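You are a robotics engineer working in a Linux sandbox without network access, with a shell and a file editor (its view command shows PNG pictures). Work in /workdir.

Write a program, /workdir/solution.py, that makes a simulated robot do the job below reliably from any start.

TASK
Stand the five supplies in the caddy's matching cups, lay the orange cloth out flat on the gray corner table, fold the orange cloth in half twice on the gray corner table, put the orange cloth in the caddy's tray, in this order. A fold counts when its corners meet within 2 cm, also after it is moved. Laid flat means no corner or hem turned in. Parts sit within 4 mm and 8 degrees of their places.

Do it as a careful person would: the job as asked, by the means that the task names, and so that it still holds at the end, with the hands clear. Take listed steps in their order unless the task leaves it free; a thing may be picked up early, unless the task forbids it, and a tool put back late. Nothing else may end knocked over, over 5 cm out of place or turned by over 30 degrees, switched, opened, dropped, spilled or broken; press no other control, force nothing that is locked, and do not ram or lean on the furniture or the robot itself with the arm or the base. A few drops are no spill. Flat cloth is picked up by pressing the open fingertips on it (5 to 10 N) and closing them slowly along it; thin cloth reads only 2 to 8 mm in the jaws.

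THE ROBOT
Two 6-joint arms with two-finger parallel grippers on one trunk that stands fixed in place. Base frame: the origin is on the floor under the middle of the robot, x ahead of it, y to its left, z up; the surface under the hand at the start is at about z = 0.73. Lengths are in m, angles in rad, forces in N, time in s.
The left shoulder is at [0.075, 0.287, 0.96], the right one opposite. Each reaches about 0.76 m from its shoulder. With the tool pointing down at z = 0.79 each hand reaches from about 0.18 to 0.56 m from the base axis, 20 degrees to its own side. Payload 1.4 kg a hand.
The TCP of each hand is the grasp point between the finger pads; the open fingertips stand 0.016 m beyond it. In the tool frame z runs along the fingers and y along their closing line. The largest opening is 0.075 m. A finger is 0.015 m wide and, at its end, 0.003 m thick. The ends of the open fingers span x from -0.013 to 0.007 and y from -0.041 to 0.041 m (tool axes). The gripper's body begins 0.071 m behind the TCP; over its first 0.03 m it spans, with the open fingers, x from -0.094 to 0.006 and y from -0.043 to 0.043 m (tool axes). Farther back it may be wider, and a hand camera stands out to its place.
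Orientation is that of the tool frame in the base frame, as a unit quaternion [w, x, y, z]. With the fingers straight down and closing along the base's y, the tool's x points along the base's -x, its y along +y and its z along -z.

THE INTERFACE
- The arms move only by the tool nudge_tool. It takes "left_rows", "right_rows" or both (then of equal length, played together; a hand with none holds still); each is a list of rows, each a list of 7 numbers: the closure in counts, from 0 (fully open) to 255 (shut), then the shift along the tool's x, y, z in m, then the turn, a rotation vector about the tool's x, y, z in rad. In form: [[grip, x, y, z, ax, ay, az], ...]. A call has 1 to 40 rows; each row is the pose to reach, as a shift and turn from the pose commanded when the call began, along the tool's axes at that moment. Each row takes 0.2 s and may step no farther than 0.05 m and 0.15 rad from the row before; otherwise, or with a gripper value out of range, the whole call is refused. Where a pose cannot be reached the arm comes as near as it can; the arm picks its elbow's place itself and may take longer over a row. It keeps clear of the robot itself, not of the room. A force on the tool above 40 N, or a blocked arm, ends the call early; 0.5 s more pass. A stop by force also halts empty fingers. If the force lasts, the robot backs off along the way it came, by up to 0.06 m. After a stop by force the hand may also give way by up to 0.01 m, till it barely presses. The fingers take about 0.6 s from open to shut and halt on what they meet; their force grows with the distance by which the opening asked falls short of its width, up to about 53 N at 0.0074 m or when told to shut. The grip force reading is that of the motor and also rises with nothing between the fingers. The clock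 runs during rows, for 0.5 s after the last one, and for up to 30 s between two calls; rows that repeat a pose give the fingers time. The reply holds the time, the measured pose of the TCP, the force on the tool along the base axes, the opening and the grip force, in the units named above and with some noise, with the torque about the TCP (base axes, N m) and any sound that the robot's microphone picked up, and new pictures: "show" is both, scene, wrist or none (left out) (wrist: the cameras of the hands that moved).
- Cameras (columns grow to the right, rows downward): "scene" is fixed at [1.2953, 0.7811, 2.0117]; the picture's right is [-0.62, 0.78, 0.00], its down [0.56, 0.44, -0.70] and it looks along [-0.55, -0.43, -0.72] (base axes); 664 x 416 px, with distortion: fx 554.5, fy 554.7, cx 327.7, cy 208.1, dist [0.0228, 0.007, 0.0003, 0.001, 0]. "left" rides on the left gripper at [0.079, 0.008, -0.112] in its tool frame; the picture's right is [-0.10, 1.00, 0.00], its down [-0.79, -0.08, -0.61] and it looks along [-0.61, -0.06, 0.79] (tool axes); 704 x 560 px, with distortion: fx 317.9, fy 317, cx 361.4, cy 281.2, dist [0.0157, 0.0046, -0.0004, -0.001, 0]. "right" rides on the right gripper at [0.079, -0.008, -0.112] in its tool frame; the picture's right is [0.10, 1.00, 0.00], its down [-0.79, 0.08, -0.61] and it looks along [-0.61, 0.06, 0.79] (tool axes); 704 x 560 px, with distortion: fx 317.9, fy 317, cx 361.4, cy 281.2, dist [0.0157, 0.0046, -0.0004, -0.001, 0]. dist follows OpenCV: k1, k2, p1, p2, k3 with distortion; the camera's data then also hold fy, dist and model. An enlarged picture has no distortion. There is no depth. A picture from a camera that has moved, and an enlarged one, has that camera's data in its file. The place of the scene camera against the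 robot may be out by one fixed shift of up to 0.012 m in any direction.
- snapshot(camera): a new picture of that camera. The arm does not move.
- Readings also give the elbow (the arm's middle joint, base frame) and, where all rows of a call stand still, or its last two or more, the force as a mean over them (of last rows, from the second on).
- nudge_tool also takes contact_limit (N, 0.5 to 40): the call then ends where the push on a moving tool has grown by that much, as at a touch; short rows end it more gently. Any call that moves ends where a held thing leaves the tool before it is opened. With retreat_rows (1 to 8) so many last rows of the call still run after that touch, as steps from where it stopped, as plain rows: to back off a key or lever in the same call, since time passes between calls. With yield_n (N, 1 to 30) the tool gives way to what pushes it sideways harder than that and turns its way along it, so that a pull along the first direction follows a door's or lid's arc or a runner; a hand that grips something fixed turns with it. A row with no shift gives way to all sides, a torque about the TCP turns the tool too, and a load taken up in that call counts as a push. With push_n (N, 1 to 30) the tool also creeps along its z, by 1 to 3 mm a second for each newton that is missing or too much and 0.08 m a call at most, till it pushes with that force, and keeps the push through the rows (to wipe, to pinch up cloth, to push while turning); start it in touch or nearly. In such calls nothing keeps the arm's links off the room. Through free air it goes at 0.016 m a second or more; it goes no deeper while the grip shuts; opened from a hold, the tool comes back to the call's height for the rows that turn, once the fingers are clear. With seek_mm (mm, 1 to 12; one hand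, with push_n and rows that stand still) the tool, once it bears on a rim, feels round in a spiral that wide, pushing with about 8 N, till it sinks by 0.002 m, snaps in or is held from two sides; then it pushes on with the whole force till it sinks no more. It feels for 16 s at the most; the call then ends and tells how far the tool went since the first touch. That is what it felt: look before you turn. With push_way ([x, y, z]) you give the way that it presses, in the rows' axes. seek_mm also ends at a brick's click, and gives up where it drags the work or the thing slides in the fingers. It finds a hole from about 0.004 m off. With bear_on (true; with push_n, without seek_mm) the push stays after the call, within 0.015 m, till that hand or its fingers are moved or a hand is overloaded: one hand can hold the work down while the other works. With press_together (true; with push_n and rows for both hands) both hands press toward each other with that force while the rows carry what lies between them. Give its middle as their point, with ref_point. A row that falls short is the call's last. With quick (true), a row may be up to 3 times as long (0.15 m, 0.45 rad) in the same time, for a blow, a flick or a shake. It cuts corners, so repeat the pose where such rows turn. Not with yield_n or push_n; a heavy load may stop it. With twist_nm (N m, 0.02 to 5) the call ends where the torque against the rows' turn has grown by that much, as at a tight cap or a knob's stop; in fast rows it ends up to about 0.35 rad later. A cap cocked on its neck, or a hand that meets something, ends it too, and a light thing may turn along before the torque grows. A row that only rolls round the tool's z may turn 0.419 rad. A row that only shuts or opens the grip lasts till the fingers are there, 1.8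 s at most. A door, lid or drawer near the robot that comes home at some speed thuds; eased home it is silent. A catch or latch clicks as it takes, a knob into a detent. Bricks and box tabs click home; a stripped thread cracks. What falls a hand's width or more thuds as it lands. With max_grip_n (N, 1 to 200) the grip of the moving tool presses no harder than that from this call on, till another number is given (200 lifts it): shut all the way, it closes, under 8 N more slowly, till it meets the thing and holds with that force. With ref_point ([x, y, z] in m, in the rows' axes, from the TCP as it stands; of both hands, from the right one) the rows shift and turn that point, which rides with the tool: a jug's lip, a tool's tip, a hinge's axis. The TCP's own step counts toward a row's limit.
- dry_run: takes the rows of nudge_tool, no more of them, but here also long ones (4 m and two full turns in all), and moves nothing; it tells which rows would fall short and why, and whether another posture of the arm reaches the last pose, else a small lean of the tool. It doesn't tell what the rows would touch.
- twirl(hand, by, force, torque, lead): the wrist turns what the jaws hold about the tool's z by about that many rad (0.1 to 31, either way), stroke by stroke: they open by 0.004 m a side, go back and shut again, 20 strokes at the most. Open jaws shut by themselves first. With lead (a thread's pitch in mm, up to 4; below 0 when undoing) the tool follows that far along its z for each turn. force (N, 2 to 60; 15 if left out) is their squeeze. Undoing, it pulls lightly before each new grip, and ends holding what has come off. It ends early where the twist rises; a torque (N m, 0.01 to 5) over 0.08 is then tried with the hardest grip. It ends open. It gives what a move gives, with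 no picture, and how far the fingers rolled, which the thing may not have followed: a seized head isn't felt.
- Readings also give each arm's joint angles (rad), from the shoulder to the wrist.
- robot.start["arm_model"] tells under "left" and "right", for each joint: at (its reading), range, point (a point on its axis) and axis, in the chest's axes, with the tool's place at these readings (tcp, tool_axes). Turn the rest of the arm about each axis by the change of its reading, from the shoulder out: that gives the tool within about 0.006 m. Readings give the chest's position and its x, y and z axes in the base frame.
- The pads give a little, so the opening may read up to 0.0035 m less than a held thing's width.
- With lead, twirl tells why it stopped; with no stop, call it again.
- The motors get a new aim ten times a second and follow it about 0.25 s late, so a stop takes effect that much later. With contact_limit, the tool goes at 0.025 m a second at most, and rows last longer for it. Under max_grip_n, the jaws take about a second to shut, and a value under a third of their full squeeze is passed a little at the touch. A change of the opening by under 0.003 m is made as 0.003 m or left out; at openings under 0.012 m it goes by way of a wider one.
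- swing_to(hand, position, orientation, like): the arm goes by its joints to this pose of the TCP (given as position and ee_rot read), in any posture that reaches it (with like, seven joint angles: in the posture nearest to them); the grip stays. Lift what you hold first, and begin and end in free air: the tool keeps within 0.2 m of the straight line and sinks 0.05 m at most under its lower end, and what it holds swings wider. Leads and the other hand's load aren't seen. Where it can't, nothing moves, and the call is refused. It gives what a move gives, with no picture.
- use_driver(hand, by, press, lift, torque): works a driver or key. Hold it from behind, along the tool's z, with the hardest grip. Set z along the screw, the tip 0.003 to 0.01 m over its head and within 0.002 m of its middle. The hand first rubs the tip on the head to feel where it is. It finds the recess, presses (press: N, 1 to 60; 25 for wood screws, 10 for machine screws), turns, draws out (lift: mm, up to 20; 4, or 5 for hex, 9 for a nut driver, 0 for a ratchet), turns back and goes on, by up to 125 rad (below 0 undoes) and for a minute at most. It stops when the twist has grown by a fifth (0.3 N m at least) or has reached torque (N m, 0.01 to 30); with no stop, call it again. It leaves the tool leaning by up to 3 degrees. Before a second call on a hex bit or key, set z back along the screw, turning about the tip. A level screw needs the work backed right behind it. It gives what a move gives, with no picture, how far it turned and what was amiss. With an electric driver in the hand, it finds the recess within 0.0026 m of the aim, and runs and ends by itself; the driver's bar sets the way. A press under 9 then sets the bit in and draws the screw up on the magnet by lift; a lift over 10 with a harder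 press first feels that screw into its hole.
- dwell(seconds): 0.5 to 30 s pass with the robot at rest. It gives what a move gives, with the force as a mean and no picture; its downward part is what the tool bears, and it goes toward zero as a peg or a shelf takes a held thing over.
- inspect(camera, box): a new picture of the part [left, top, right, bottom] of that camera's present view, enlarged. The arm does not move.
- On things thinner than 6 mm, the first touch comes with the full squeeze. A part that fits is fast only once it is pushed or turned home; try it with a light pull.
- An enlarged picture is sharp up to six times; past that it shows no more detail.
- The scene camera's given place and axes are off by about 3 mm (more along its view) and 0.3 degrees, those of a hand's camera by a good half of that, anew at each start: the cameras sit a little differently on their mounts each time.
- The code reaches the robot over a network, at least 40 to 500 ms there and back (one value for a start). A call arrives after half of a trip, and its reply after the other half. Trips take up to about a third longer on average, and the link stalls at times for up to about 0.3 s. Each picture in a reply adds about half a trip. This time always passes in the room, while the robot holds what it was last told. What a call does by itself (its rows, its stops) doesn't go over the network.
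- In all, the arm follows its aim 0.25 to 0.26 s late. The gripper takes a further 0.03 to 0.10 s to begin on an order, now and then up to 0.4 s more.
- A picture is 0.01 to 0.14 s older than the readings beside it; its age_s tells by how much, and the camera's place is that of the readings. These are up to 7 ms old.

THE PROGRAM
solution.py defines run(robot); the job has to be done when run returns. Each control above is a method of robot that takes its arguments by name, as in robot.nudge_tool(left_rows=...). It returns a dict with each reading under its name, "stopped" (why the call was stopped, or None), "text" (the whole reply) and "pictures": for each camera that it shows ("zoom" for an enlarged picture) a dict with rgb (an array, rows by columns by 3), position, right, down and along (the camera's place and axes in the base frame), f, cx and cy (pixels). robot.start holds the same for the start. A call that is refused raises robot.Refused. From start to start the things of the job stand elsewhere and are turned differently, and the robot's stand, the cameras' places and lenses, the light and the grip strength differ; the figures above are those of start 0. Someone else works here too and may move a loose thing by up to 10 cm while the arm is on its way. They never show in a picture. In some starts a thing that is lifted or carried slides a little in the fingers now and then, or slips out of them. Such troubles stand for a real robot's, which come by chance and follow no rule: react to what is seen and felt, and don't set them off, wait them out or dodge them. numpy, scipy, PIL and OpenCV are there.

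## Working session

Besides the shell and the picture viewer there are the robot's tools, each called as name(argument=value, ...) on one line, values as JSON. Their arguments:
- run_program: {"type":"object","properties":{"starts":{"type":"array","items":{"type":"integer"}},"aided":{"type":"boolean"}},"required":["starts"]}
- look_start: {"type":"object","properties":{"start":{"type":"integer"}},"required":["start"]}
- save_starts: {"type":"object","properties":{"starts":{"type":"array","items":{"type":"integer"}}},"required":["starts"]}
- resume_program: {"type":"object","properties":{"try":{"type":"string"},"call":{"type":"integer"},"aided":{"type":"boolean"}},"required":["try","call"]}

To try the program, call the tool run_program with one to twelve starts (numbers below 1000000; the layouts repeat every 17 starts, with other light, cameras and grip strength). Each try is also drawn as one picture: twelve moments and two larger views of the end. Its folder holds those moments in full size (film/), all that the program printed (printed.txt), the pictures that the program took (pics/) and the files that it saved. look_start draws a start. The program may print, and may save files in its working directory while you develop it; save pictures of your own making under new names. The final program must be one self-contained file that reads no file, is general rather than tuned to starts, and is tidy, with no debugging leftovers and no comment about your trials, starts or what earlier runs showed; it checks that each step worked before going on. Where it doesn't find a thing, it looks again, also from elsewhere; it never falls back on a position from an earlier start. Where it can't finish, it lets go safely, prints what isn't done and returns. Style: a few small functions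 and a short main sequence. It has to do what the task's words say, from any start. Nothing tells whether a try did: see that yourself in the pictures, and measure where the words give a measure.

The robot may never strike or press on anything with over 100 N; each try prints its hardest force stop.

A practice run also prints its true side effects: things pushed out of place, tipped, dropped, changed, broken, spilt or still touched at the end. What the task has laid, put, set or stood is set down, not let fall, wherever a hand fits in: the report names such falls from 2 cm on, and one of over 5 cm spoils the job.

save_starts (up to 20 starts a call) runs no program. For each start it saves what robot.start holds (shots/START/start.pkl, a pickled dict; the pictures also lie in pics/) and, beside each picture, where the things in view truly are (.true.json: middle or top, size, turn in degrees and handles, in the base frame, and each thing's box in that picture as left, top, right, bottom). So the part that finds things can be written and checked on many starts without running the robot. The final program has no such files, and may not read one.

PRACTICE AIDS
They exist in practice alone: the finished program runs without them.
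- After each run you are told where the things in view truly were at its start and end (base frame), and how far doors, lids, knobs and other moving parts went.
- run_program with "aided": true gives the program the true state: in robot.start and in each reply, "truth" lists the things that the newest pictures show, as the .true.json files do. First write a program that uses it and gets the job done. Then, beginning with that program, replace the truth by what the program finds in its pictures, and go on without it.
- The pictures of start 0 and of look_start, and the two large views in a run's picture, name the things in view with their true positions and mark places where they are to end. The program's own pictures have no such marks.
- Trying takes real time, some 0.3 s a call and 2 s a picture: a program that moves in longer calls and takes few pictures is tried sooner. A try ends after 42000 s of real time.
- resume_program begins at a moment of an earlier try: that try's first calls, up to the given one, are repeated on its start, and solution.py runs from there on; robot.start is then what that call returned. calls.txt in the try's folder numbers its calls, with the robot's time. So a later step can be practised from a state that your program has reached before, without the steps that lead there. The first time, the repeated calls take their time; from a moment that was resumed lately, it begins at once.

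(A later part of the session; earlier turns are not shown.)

run_program(starts=[3,20,37,54,71,88], aided=true)

```text
start 3: the program ran to its end; ended at 208 s after 98 calls; force stops 0; side effects: none; picture: runs/011_start3/film.png
truly, at the start (base frame, m): green caddy middle [0.33, -0.234, 0.742], turned -78.0 degrees; alcohol bottle middle [0.491, -0.486, 0.748], turned -91.0 degrees; glue stick middle [0.31, -0.553, 0.778], turned -151.0 degrees; grease jar middle [0.21, -0.584, 0.756], turned 16.0 degrees; needle tube middle [0.299, -0.495, 0.773], turned -94.0 degrees; oil bottle middle [0.336, -0.634, 0.74], turned -4.0 degrees; orange cloth middle [0.435, 0.264, 0.731], its own corners [[0.356, 0.471, 0.731], [0.233, 0.195, 0.731], [0.508, 0.066, 0.731], [0.63, 0.342, 0.733]], 100% lying open; gray corner table top [0.42, -0.191, 0.73], turned -90.0 degrees; caddy's tray top [0.296, -0.241, 0.734], turned -78.0 degrees; supplies board middle [0.299, -0.495, 0.736], turned -94.0 degrees; teal t-shirt middle [0.493, -0.696, 0.772], its own corners (two of the hem, then the upper outer ends) [[0.398, -0.706, 0.732], [0.515, -0.683, 0.731], [0.399, -0.77, 0.74], [0.417, -0.633, 0.733]], the middle of its top edge [0.577, -0.749, 0.74], 11% lying open
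truly, at the end (base frame, m): green caddy middle [0.33, -0.234, 0.742], turned -78.0 degrees; alcohol bottle middle [0.491, -0.486, 0.748], turned -91.0 degrees; glue stick middle [0.31, -0.553, 0.778], turned -151.0 degrees; grease jar middle [0.21, -0.584, 0.756], turned 16.0 degrees; needle tube middle [0.299, -0.495, 0.773], turned -94.0 degrees; oil bottle middle [0.336, -0.634, 0.74], turned -4.0 degrees; orange cloth middle [0.445, 0.255, 0.732], its own corners [[0.384, 0.458, 0.731], [0.248, 0.189, 0.731], [0.518, 0.061, 0.731], [0.625, 0.34, 0.734]], 98% lying open; gray corner table top [0.42, -0.191, 0.73], turned -90.0 degrees; caddy's tray top [0.296, -0.241, 0.734], turned -78.0 degrees
7 0.04 0.005
roll 0 [-1, 0] [0, 2] [2, 5] drift [-2, 0] R [ 17. -17.] L [ 19. -22.] [0.002, 0.0021]  back [-1. -2. -7. 14.]
roll 0.025 [23, 37] [25, 40] [30, 31] drift [0, 2] R [ 21. -12.] L [  8. -13.] [0.002, 0.0021]  back [13.  1.  2.  5.]
roll -0.025 [-28, -20] [-25, -14] [-17, -10] drift [-1, 0] R [ 16. -10.] L [  5. -11.] [0.002, 0.0021]  back [-6.  3.  0.  3.]
roll 0.05 [43, 38] [48, 42] [49, 47] drift [1, 0] R [ 20. -10.] L [ 7. -7.] [0.002, 0.0023]  back [15.  3.  3.  3.]
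roll -0.05 [-49, -43] [-48, -42] [-39, -40] drift [-2, 0] R [13. -7.] L [ 8. -4.] [0.002, 0.0022]  back [-5.  2. -2.  7.]
roll 0 [3, 0] [3, 1] [9, 9] drift [0, -1] R [ 15. -11.] L [ 16. -20.] [0.0025, 0.0029]  back [-0.  4. -0. -1.]

start 20: the program ran to its end; ended at 216 s after 98 calls; force stops 0; side effects: bed cloth is still touched; picture: runs/011_start20/film.png
truly, at the start (base frame, m): green caddy middle [0.33, -0.234, 0.742], turned -78.0 degrees; alcohol bottle middle [0.491, -0.486, 0.748], turned -91.0 degrees; glue stick middle [0.31, -0.553, 0.778], turned -151.0 degrees; grease jar middle [0.21, -0.584, 0.756], turned 16.0 degrees; needle tube middle [0.299, -0.495, 0.773], turned -94.0 degrees; oil bottle middle [0.336, -0.634, 0.74], turned -4.0 degrees; orange cloth middle [0.435, 0.264, 0.731], its own corners [[0.356, 0.471, 0.731], [0.233, 0.195, 0.731], [0.508, 0.066, 0.731], [0.63, 0.342, 0.733]], 100% lying open; gray corner table top [0.42, -0.191, 0.73], turned -90.0 degrees; caddy's tray top [0.296, -0.241, 0.734], turned -78.0 degrees; supplies board middle [0.299, -0.495, 0.736], turned -94.0 degrees; teal t-shirt middle [0.493, -0.696, 0.772], its own corners (two of the hem, then the upper outer ends) [[0.398, -0.706, 0.732], [0.515, -0.683, 0.731], [0.399, -0.77, 0.74], [0.417, -0.633, 0.733]], the middle of its top edge [0.577, -0.749, 0.74], 11% lying open
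truly, at the end (base frame, m): green caddy middle [0.33, -0.234, 0.742], turned -78.0 degrees; alcohol bottle middle [0.491, -0.486, 0.748], turned -91.0 degrees; glue stick middle [0.31, -0.553, 0.778], turned -151.0 degrees; grease jar middle [0.21, -0.584, 0.756], turned 16.0 degrees; needle tube middle [0.299, -0.495, 0.773], turned -94.0 degrees; oil bottle middle [0.336, -0.634, 0.74], turned -4.0 degrees; orange cloth middle [0.437, 0.263, 0.732], its own corners [[0.365, 0.46, 0.731], [0.254, 0.182, 0.731], [0.506, 0.074, 0.731], [0.613, 0.356, 0.733]], 93% lying open; gray corner table top [0.42, -0.191, 0.73], turned -90.0 degrees; caddy's tray top [0.296, -0.241, 0.734], turned -78.0 degrees
15 0.04 0.005
roll 0 [1, 4] [0, 9] [6, -2] drift [0, 3] R [ 20. -18.] L [ 23. -17.] [0.0042, 0.0021]  back [ 5. -0. -8. 10.]
roll 0.025 [27, 26] [25, 27] [14, 9] drift [2, 4] R [ 17. -14.] L [ 17. -23.] [0.0021, 0.0049]  back [  3.  -5. -17.  15.]
roll -0.025 [-32, -37] [-12, -30] [1, -9] drift [-1, -5] R [ 16. -18.] L [ -4. -10.] [0.0047, 0.0055]  back [ 7. -0.  4. -5.]
roll 0.05 [49, 39] [43, 42] [28, 22] drift [2, 5] R [13. -3.] L [  8. -16.] [0.0021, 0.0065]  back [  1.   4. -11.   7.]
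roll -0.05 [-57, -59] [-39, -51] [-17, -35] drift [-2, -3] R [  8. -12.] L [ -7. -11.] [0.0057, 0.0023]  back [ 2. -5. 10. -6.]
roll 0 [5, -6] [6, 0] [6, -2] drift [0, 0] R [ 22. -22.] L [ -7. -14.] [0.0023, 0.0021]  back [ 5.  2.  1. -8.]

start 37: the program ran to its end; ended at 165 s after 102 calls; force stops 0; side effects: bed cloth is still touched; picture: runs/011_start37/film.png
truly, at the start (base frame, m): green caddy middle [0.33, -0.234, 0.742], turned -78.0 degrees; alcohol bottle middle [0.491, -0.486, 0.748], turned -91.0 degrees; glue stick middle [0.31, -0.553, 0.778], turned -151.0 degrees; grease jar middle [0.21, -0.584, 0.756], turned 16.0 degrees; needle tube middle [0.299, -0.495, 0.773], turned -94.0 degrees; oil bottle middle [0.336, -0.634, 0.74], turned -4.0 degrees; orange cloth middle [0.435, 0.264, 0.731], its own corners [[0.356, 0.471, 0.731], [0.233, 0.195, 0.731], [0.508, 0.066, 0.731], [0.63, 0.342, 0.733]], 100% lying open; gray corner table top [0.42, -0.191, 0.73], turned -90.0 degrees; caddy's tray top [0.296, -0.241, 0.734], turned -78.0 degrees; supplies board middle [0.299, -0.495, 0.736], turned -94.0 degrees; teal t-shirt middle [0.493, -0.696, 0.772], its own corners (two of the hem, then the upper outer ends) [[0.398, -0.706, 0.732], [0.515, -0.683, 0.731], [0.399, -0.77, 0.74], [0.417, -0.633, 0.733]], the middle of its top edge [0.577, -0.749, 0.74], 11% lying open
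truly, at the end (base frame, m): green caddy middle [0.33, -0.234, 0.742], turned -78.0 degrees; alcohol bottle middle [0.491, -0.486, 0.748], turned -91.0 degrees; glue stick middle [0.31, -0.553, 0.778], turned -151.0 degrees; grease jar middle [0.21, -0.584, 0.756], turned 16.0 degrees; needle tube middle [0.299, -0.495, 0.773], turned -94.0 degrees; oil bottle middle [0.336, -0.634, 0.74], turned -4.0 degrees; orange cloth middle [0.429, 0.254, 0.732], its own corners [[0.355, 0.458, 0.731], [0.244, 0.181, 0.731], [0.488, 0.062, 0.731], [0.616, 0.334, 0.733]], 97% lying open; gray corner table top [0.42, -0.191, 0.73], turned -90.0 degrees; caddy's tray top [0.296, -0.241, 0.734], turned -78.0 degrees
15 0.028 0.0047
roll 0 [3, 5] [0, 9] [3, 0] drift [-1, 2] R [ 7. -4.] L [ 8. -4.] [0.0171, 0.0175] STOP back [34. -8. -5. -3.]
roll 0.025 [24, 28] [24, 33] [20, 0] drift [1, 7] R [ -8. -11.] L [-0. -7.] [0.0038, 0.0046] STOP back [-8. -2. -0.  2.]
roll -0.025 [-24, -18] [-23, -13] [-6, -5] drift [-1, -1] R [ -4. -11.] L [ 16. -19.] [0.0095, 0.0105] STOP back [-0. -1. -9. 14.]
roll 0.05 [51, 42] [52, 46] [43, 17] drift [1, 5] R [ 1. -9.] L [-3. -0.] [0.0024, 0.0018]  back [-5. -1.  2. -3.]
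roll -0.05 [-52, -50] [-42, -41] [-25, -17] drift [-4, -5] R [ 12. -26.] L [-3. 10.] [0.0053, 0.0038] STOP back [  5. -17.   3.  -3.]
roll 0 [2, 3] [8, 8] [10, 9] drift [0, 0] R [4. 5.] L [-4. -9.] [0.0028, 0.0049]  back [-10.  12.  -1.  -4.]

start 54: the program ran to its end; ended at 180 s after 98 calls; force stops 0; side effects: none; picture: runs/011_start54/film.png
truly, at the start (base frame, m): green caddy middle [0.33, -0.234, 0.742], turned -78.0 degrees; alcohol bottle middle [0.491, -0.486, 0.748], turned -91.0 degrees; glue stick middle [0.31, -0.553, 0.778], turned -151.0 degrees; grease jar middle [0.21, -0.584, 0.756], turned 16.0 degrees; needle tube middle [0.299, -0.495, 0.773], turned -94.0 degrees; oil bottle middle [0.336, -0.634, 0.74], turned -4.0 degrees; orange cloth middle [0.435, 0.264, 0.731], its own corners [[0.356, 0.471, 0.731], [0.233, 0.195, 0.731], [0.508, 0.066, 0.731], [0.63, 0.342, 0.733]], 100% lying open; gray corner table top [0.42, -0.191, 0.73], turned -90.0 degrees; caddy's tray top [0.296, -0.241, 0.734], turned -78.0 degrees; supplies board middle [0.299, -0.495, 0.736], turned -94.0 degrees; teal t-shirt middle [0.493, -0.696, 0.772], its own corners (two of the hem, then the upper outer ends) [[0.398, -0.706, 0.732], [0.515, -0.683, 0.731], [0.399, -0.77, 0.74], [0.417, -0.633, 0.733]], the middle of its top edge [0.577, -0.749, 0.74], 11% lying open
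truly, at the end (base frame, m): green caddy middle [0.33, -0.234, 0.742], turned -78.0 degrees; alcohol bottle middle [0.491, -0.486, 0.748], turned -91.0 degrees; glue stick middle [0.31, -0.553, 0.778], turned -151.0 degrees; grease jar middle [0.21, -0.584, 0.756], turned 16.0 degrees; needle tube middle [0.299, -0.495, 0.773], turned -94.0 degrees; oil bottle middle [0.336, -0.634, 0.74], turned -4.0 degrees; orange cloth middle [0.427, 0.252, 0.732], its own corners [[0.39, 0.461, 0.731], [0.223, 0.209, 0.731], [0.469, 0.056, 0.731], [0.62, 0.311, 0.734]], 97% lying open; gray corner table top [0.42, -0.191, 0.73], turned -90.0 degrees; caddy's tray top [0.296, -0.241, 0.734], turned -78.0 degrees
7 0.04 0.02
roll 0 [-2, 14] [-1, 17] [0, 0] drift [0, 4] R [ 32. -40.] L [ 20. -13.] [0.0025, 0.0025]  back [ 21. -24.  -3.   9.]
roll 0.025 [22, 26] [24, 30] [26, 18] drift [1, 3] R [ -4. -13.] L [ 16. -11.] [0.0022, 0.0025]  back [-17.  10.   2.  10.]
roll -0.025 [-24, -15] [-14, -12] [-5, -3] drift [0, -1] R [ 22. -48.] L [  6. -12.] [0.0025, 0.0025]  back [  5. -42.   4.   5.]
roll 0.05 [48, 56] [46, 51] [45, 42] drift [-1, 2] R [-16.  10.] L [ 10. -13.] [0.0, 0.0025]  back [-18.   9.  -1.   6.]
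roll -0.05 [-53, -45] [-40, -38] [-31, -32] drift [-2, -1] R [17.  2.] L [  2. -10.] [0.0, 0.0028]  back [11.  2. -0. -1.]
roll 0 [-2, -7] [1, -6] [3, 0] drift [0, -1] R [ 3. 11.] L [ 11. -21.] [0.0022, 0.0028]  back [-18.  14.   3.   4.]

start 71: the program ran to its end; ended at 187 s after 98 calls; force stops 0; side effects: bed cloth is still touched; picture: runs/011_start71/film.png
truly, at the start (base frame, m): green caddy middle [0.33, -0.234, 0.742], turned -78.0 degrees; alcohol bottle middle [0.491, -0.486, 0.748], turned -91.0 degrees; glue stick middle [0.31, -0.553, 0.778], turned -151.0 degrees; grease jar middle [0.21, -0.584, 0.756], turned 16.0 degrees; needle tube middle [0.299, -0.495, 0.773], turned -94.0 degrees; oil bottle middle [0.336, -0.634, 0.74], turned -4.0 degrees; orange cloth middle [0.435, 0.264, 0.731], its own corners [[0.356, 0.471, 0.731], [0.233, 0.195, 0.731], [0.508, 0.066, 0.731], [0.63, 0.342, 0.733]], 100% lying open; gray corner table top [0.42, -0.191, 0.73], turned -90.0 degrees; caddy's tray top [0.296, -0.241, 0.734], turned -78.0 degrees; supplies board middle [0.299, -0.495, 0.736], turned -94.0 degrees; teal t-shirt middle [0.493, -0.696, 0.772], its own corners (two of the hem, then the upper outer ends) [[0.398, -0.706, 0.732], [0.515, -0.683, 0.731], [0.399, -0.77, 0.74], [0.417, -0.633, 0.733]], the middle of its top edge [0.577, -0.749, 0.74], 11% lying open
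truly, at the end (base frame, m): green caddy middle [0.33, -0.234, 0.742], turned -78.0 degrees; alcohol bottle middle [0.491, -0.486, 0.748], turned -91.0 degrees; glue stick middle [0.31, -0.553, 0.778], turned -151.0 degrees; grease jar middle [0.21, -0.584, 0.756], turned 16.0 degrees; needle tube middle [0.299, -0.495, 0.773], turned -94.0 degrees; oil bottle middle [0.336, -0.634, 0.74], turned -4.0 degrees; orange cloth middle [0.44, 0.257, 0.734], its own corners [[0.387, 0.449, 0.731], [0.269, 0.172, 0.731], [0.501, 0.076, 0.731], [0.593, 0.362, 0.733]], 83% lying open; gray corner table top [0.42, -0.191, 0.73], turned -90.0 degrees; caddy's tray top [0.296, -0.241, 0.734], turned -78.0 degrees
15 0.055 0.005
roll 0 [0, -3] [6, 0] [7, 8] drift [0, -2] R [ 50. -24.] L [ 30. -30.] [0.0074, 0.0023]  back [ 41.  -1. -11.  21.]
roll 0.025 [25, 19] [21, 22] [14, 12] drift [2, 1] R [ -5. -16.] L [ 13. -20.] [0.0023, 0.0043]  back [-11.   7.  -4.  19.]
roll -0.025 [-27, -43] [-19, -25] [-1, 8] drift [-3, -7] R [  4. -44.] L [ -4. -19.] [0.0066, 0.0031]  back [ -6. -37.   0.  -4.]
roll 0.05 [52, 49] [33, 53] [28, 20] drift [0, 8] R [36. 13.] L [  2. -23.] [0.0023, 0.0023]  back [21. 15. -9.  0.]
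roll -0.05 [-56, -48] [-34, -39] [0, -4] drift [-9, -7] R [ -1. -18.] L [  0. -16.] [0.0027, 0.0082]  back [ -4. -17.  -2.   0.]
roll 0 [2, 1] [8, 7] [7, 10] drift [0, 0] R [21. 16.] L [  4. -33.] [0.0047, 0.0055]  back [  2.  23. -18.   2.]

start 88: the program ran to its end; ended at 156 s after 103 calls; force stops 0; side effects: bed cloth is still touched; picture: runs/011_start88/film.png
truly, at the start (base frame, m): green caddy middle [0.33, -0.234, 0.742], turned -78.0 degrees; alcohol bottle middle [0.491, -0.486, 0.748], turned -91.0 degrees; glue stick middle [0.31, -0.553, 0.778], turned -151.0 degrees; grease jar middle [0.21, -0.584, 0.756], turned 16.0 degrees; needle tube middle [0.299, -0.495, 0.773], turned -94.0 degrees; oil bottle middle [0.336, -0.634, 0.74], turned -4.0 degrees; orange cloth middle [0.435, 0.264, 0.731], its own corners [[0.356, 0.471, 0.731], [0.233, 0.195, 0.731], [0.508, 0.066, 0.731], [0.63, 0.342, 0.733]], 100% lying open; gray corner table top [0.42, -0.191, 0.73], turned -90.0 degrees; caddy's tray top [0.296, -0.241, 0.734], turned -78.0 degrees; supplies board middle [0.299, -0.495, 0.736], turned -94.0 degrees; teal t-shirt middle [0.493, -0.696, 0.772], its own corners (two of the hem, then the upper outer ends) [[0.398, -0.706, 0.732], [0.515, -0.683, 0.731], [0.399, -0.77, 0.74], [0.417, -0.633, 0.733]], the middle of its top edge [0.577, -0.749, 0.74], 11% lying open
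truly, at the end (base frame, m): green caddy middle [0.33, -0.234, 0.742], turned -78.0 degrees; alcohol bottle middle [0.491, -0.486, 0.748], turned -91.0 degrees; glue stick middle [0.31, -0.553, 0.778], turned -151.0 degrees; grease jar middle [0.21, -0.584, 0.756], turned 16.0 degrees; needle tube middle [0.299, -0.495, 0.773], turned -94.0 degrees; oil bottle middle [0.336, -0.634, 0.74], turned -4.0 degrees; orange cloth middle [0.432, 0.239, 0.734], its own corners [[0.413, 0.435, 0.731], [0.245, 0.184, 0.731], [0.478, 0.051, 0.731], [0.592, 0.329, 0.733]], 83% lying open; gray corner table top [0.42, -0.191, 0.73], turned -90.0 degrees; caddy's tray top [0.296, -0.241, 0.734], turned -78.0 degrees
25 0.04 0.005
roll 0 [2, -1] [11, 9] [5, 4] drift [2, 1] R [ 4. -4.] L [ 3. -5.] [0.035, 0.0362] STOP back [10. -9. -1.  7.]
roll 0.025 [25, 30] [14, 28] [3, 7] drift [3, 4] R [  7. -14.] L [16. -6.] [0.02, 0.02] STOP back [ 6. -1. -2.  6.]
roll -0.025 [-29, -17] [0, -3] [-7, 4] drift [2, -2] R [  7. -23.] L [ 20. -21.] [0.0055, 0.0053] STOP back [ -8.   6. -11.  12.]
roll 0.05 [46, 48] [23, 52] [12, 13] drift [5, 9] R [ 22. -13.] L [22. -4.] [0.0107, 0.01] STOP back [ 7. -6.  2. 19.]
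roll -0.05 [-53, -42] [-34, -32] [-4, 9] drift [-4, -9] R [  5. -23.] L [ 11. -23.] [0.003, 0.0027]  back [ -1. -17.  -4.   8.]
roll 0 [1, 4] [6, 16] [5, 3] drift [2, 3] R [13.  2.] L [ 10. -10.] [0.0205, 0.0195] STOP back [  2.   6. -14.  15.]
```

```bash
cd /workdir; ls; ls src dev runs; wc -l src/*.py dev/*.py
```

```text
dev
pics
runs
shots
solution.py
src
start0
dev:
cal.pkl
core.py
dbg.py
exp1.py
exp2.py
exp3.py
exp4.py
exp5.py
fit3.pkl
free3.pkl
g1.py
lib0.py
m1.py
m10.py
m11.py
m12.py
m2.py
m3.py
m4.py
m5.py
m6.py
m7.py
m8.py
m9.py
ortho.py
s1.png
s2.png
sheet.py
t1.py
t2.py

runs:
002_start0
003_start0
004_start7
005_start1
005_start11
005_start2
005_start5
006_start20
006_start3
006_start37
006_start54
006_start71
006_start88
007_start3
008_start3
009_start3
010_start20
010_start3
010_start37
010_start54
010_start71
010_start88
011_start20
011_start3
011_start37
011_start54
011_start71
011_start88

src:
a_base.py
  487 src/a_base.py
   53 dev/core.py
   30 dev/dbg.py
   29 dev/exp1.py
   28 dev/exp2.py
   44 dev/exp3.py
   58 dev/exp4.py
   64 dev/exp5.py
   21 dev/g1.py
   75 dev/lib0.py
   16 dev/m1.py
   58 dev/m10.py
    9 dev/m11.py
   17 dev/m12.py
   84 dev/m2.py
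   38 dev/m3.py
   36 dev/m4.py
   15 dev/m5.py
    7 dev/m6.py
   11 dev/m7.py
   15 dev/m8.py
   55 dev/m9.py
   22 dev/ortho.py
   15 dev/sheet.py
   15 dev/t1.py
   15 dev/t2.py
 1317 total
```

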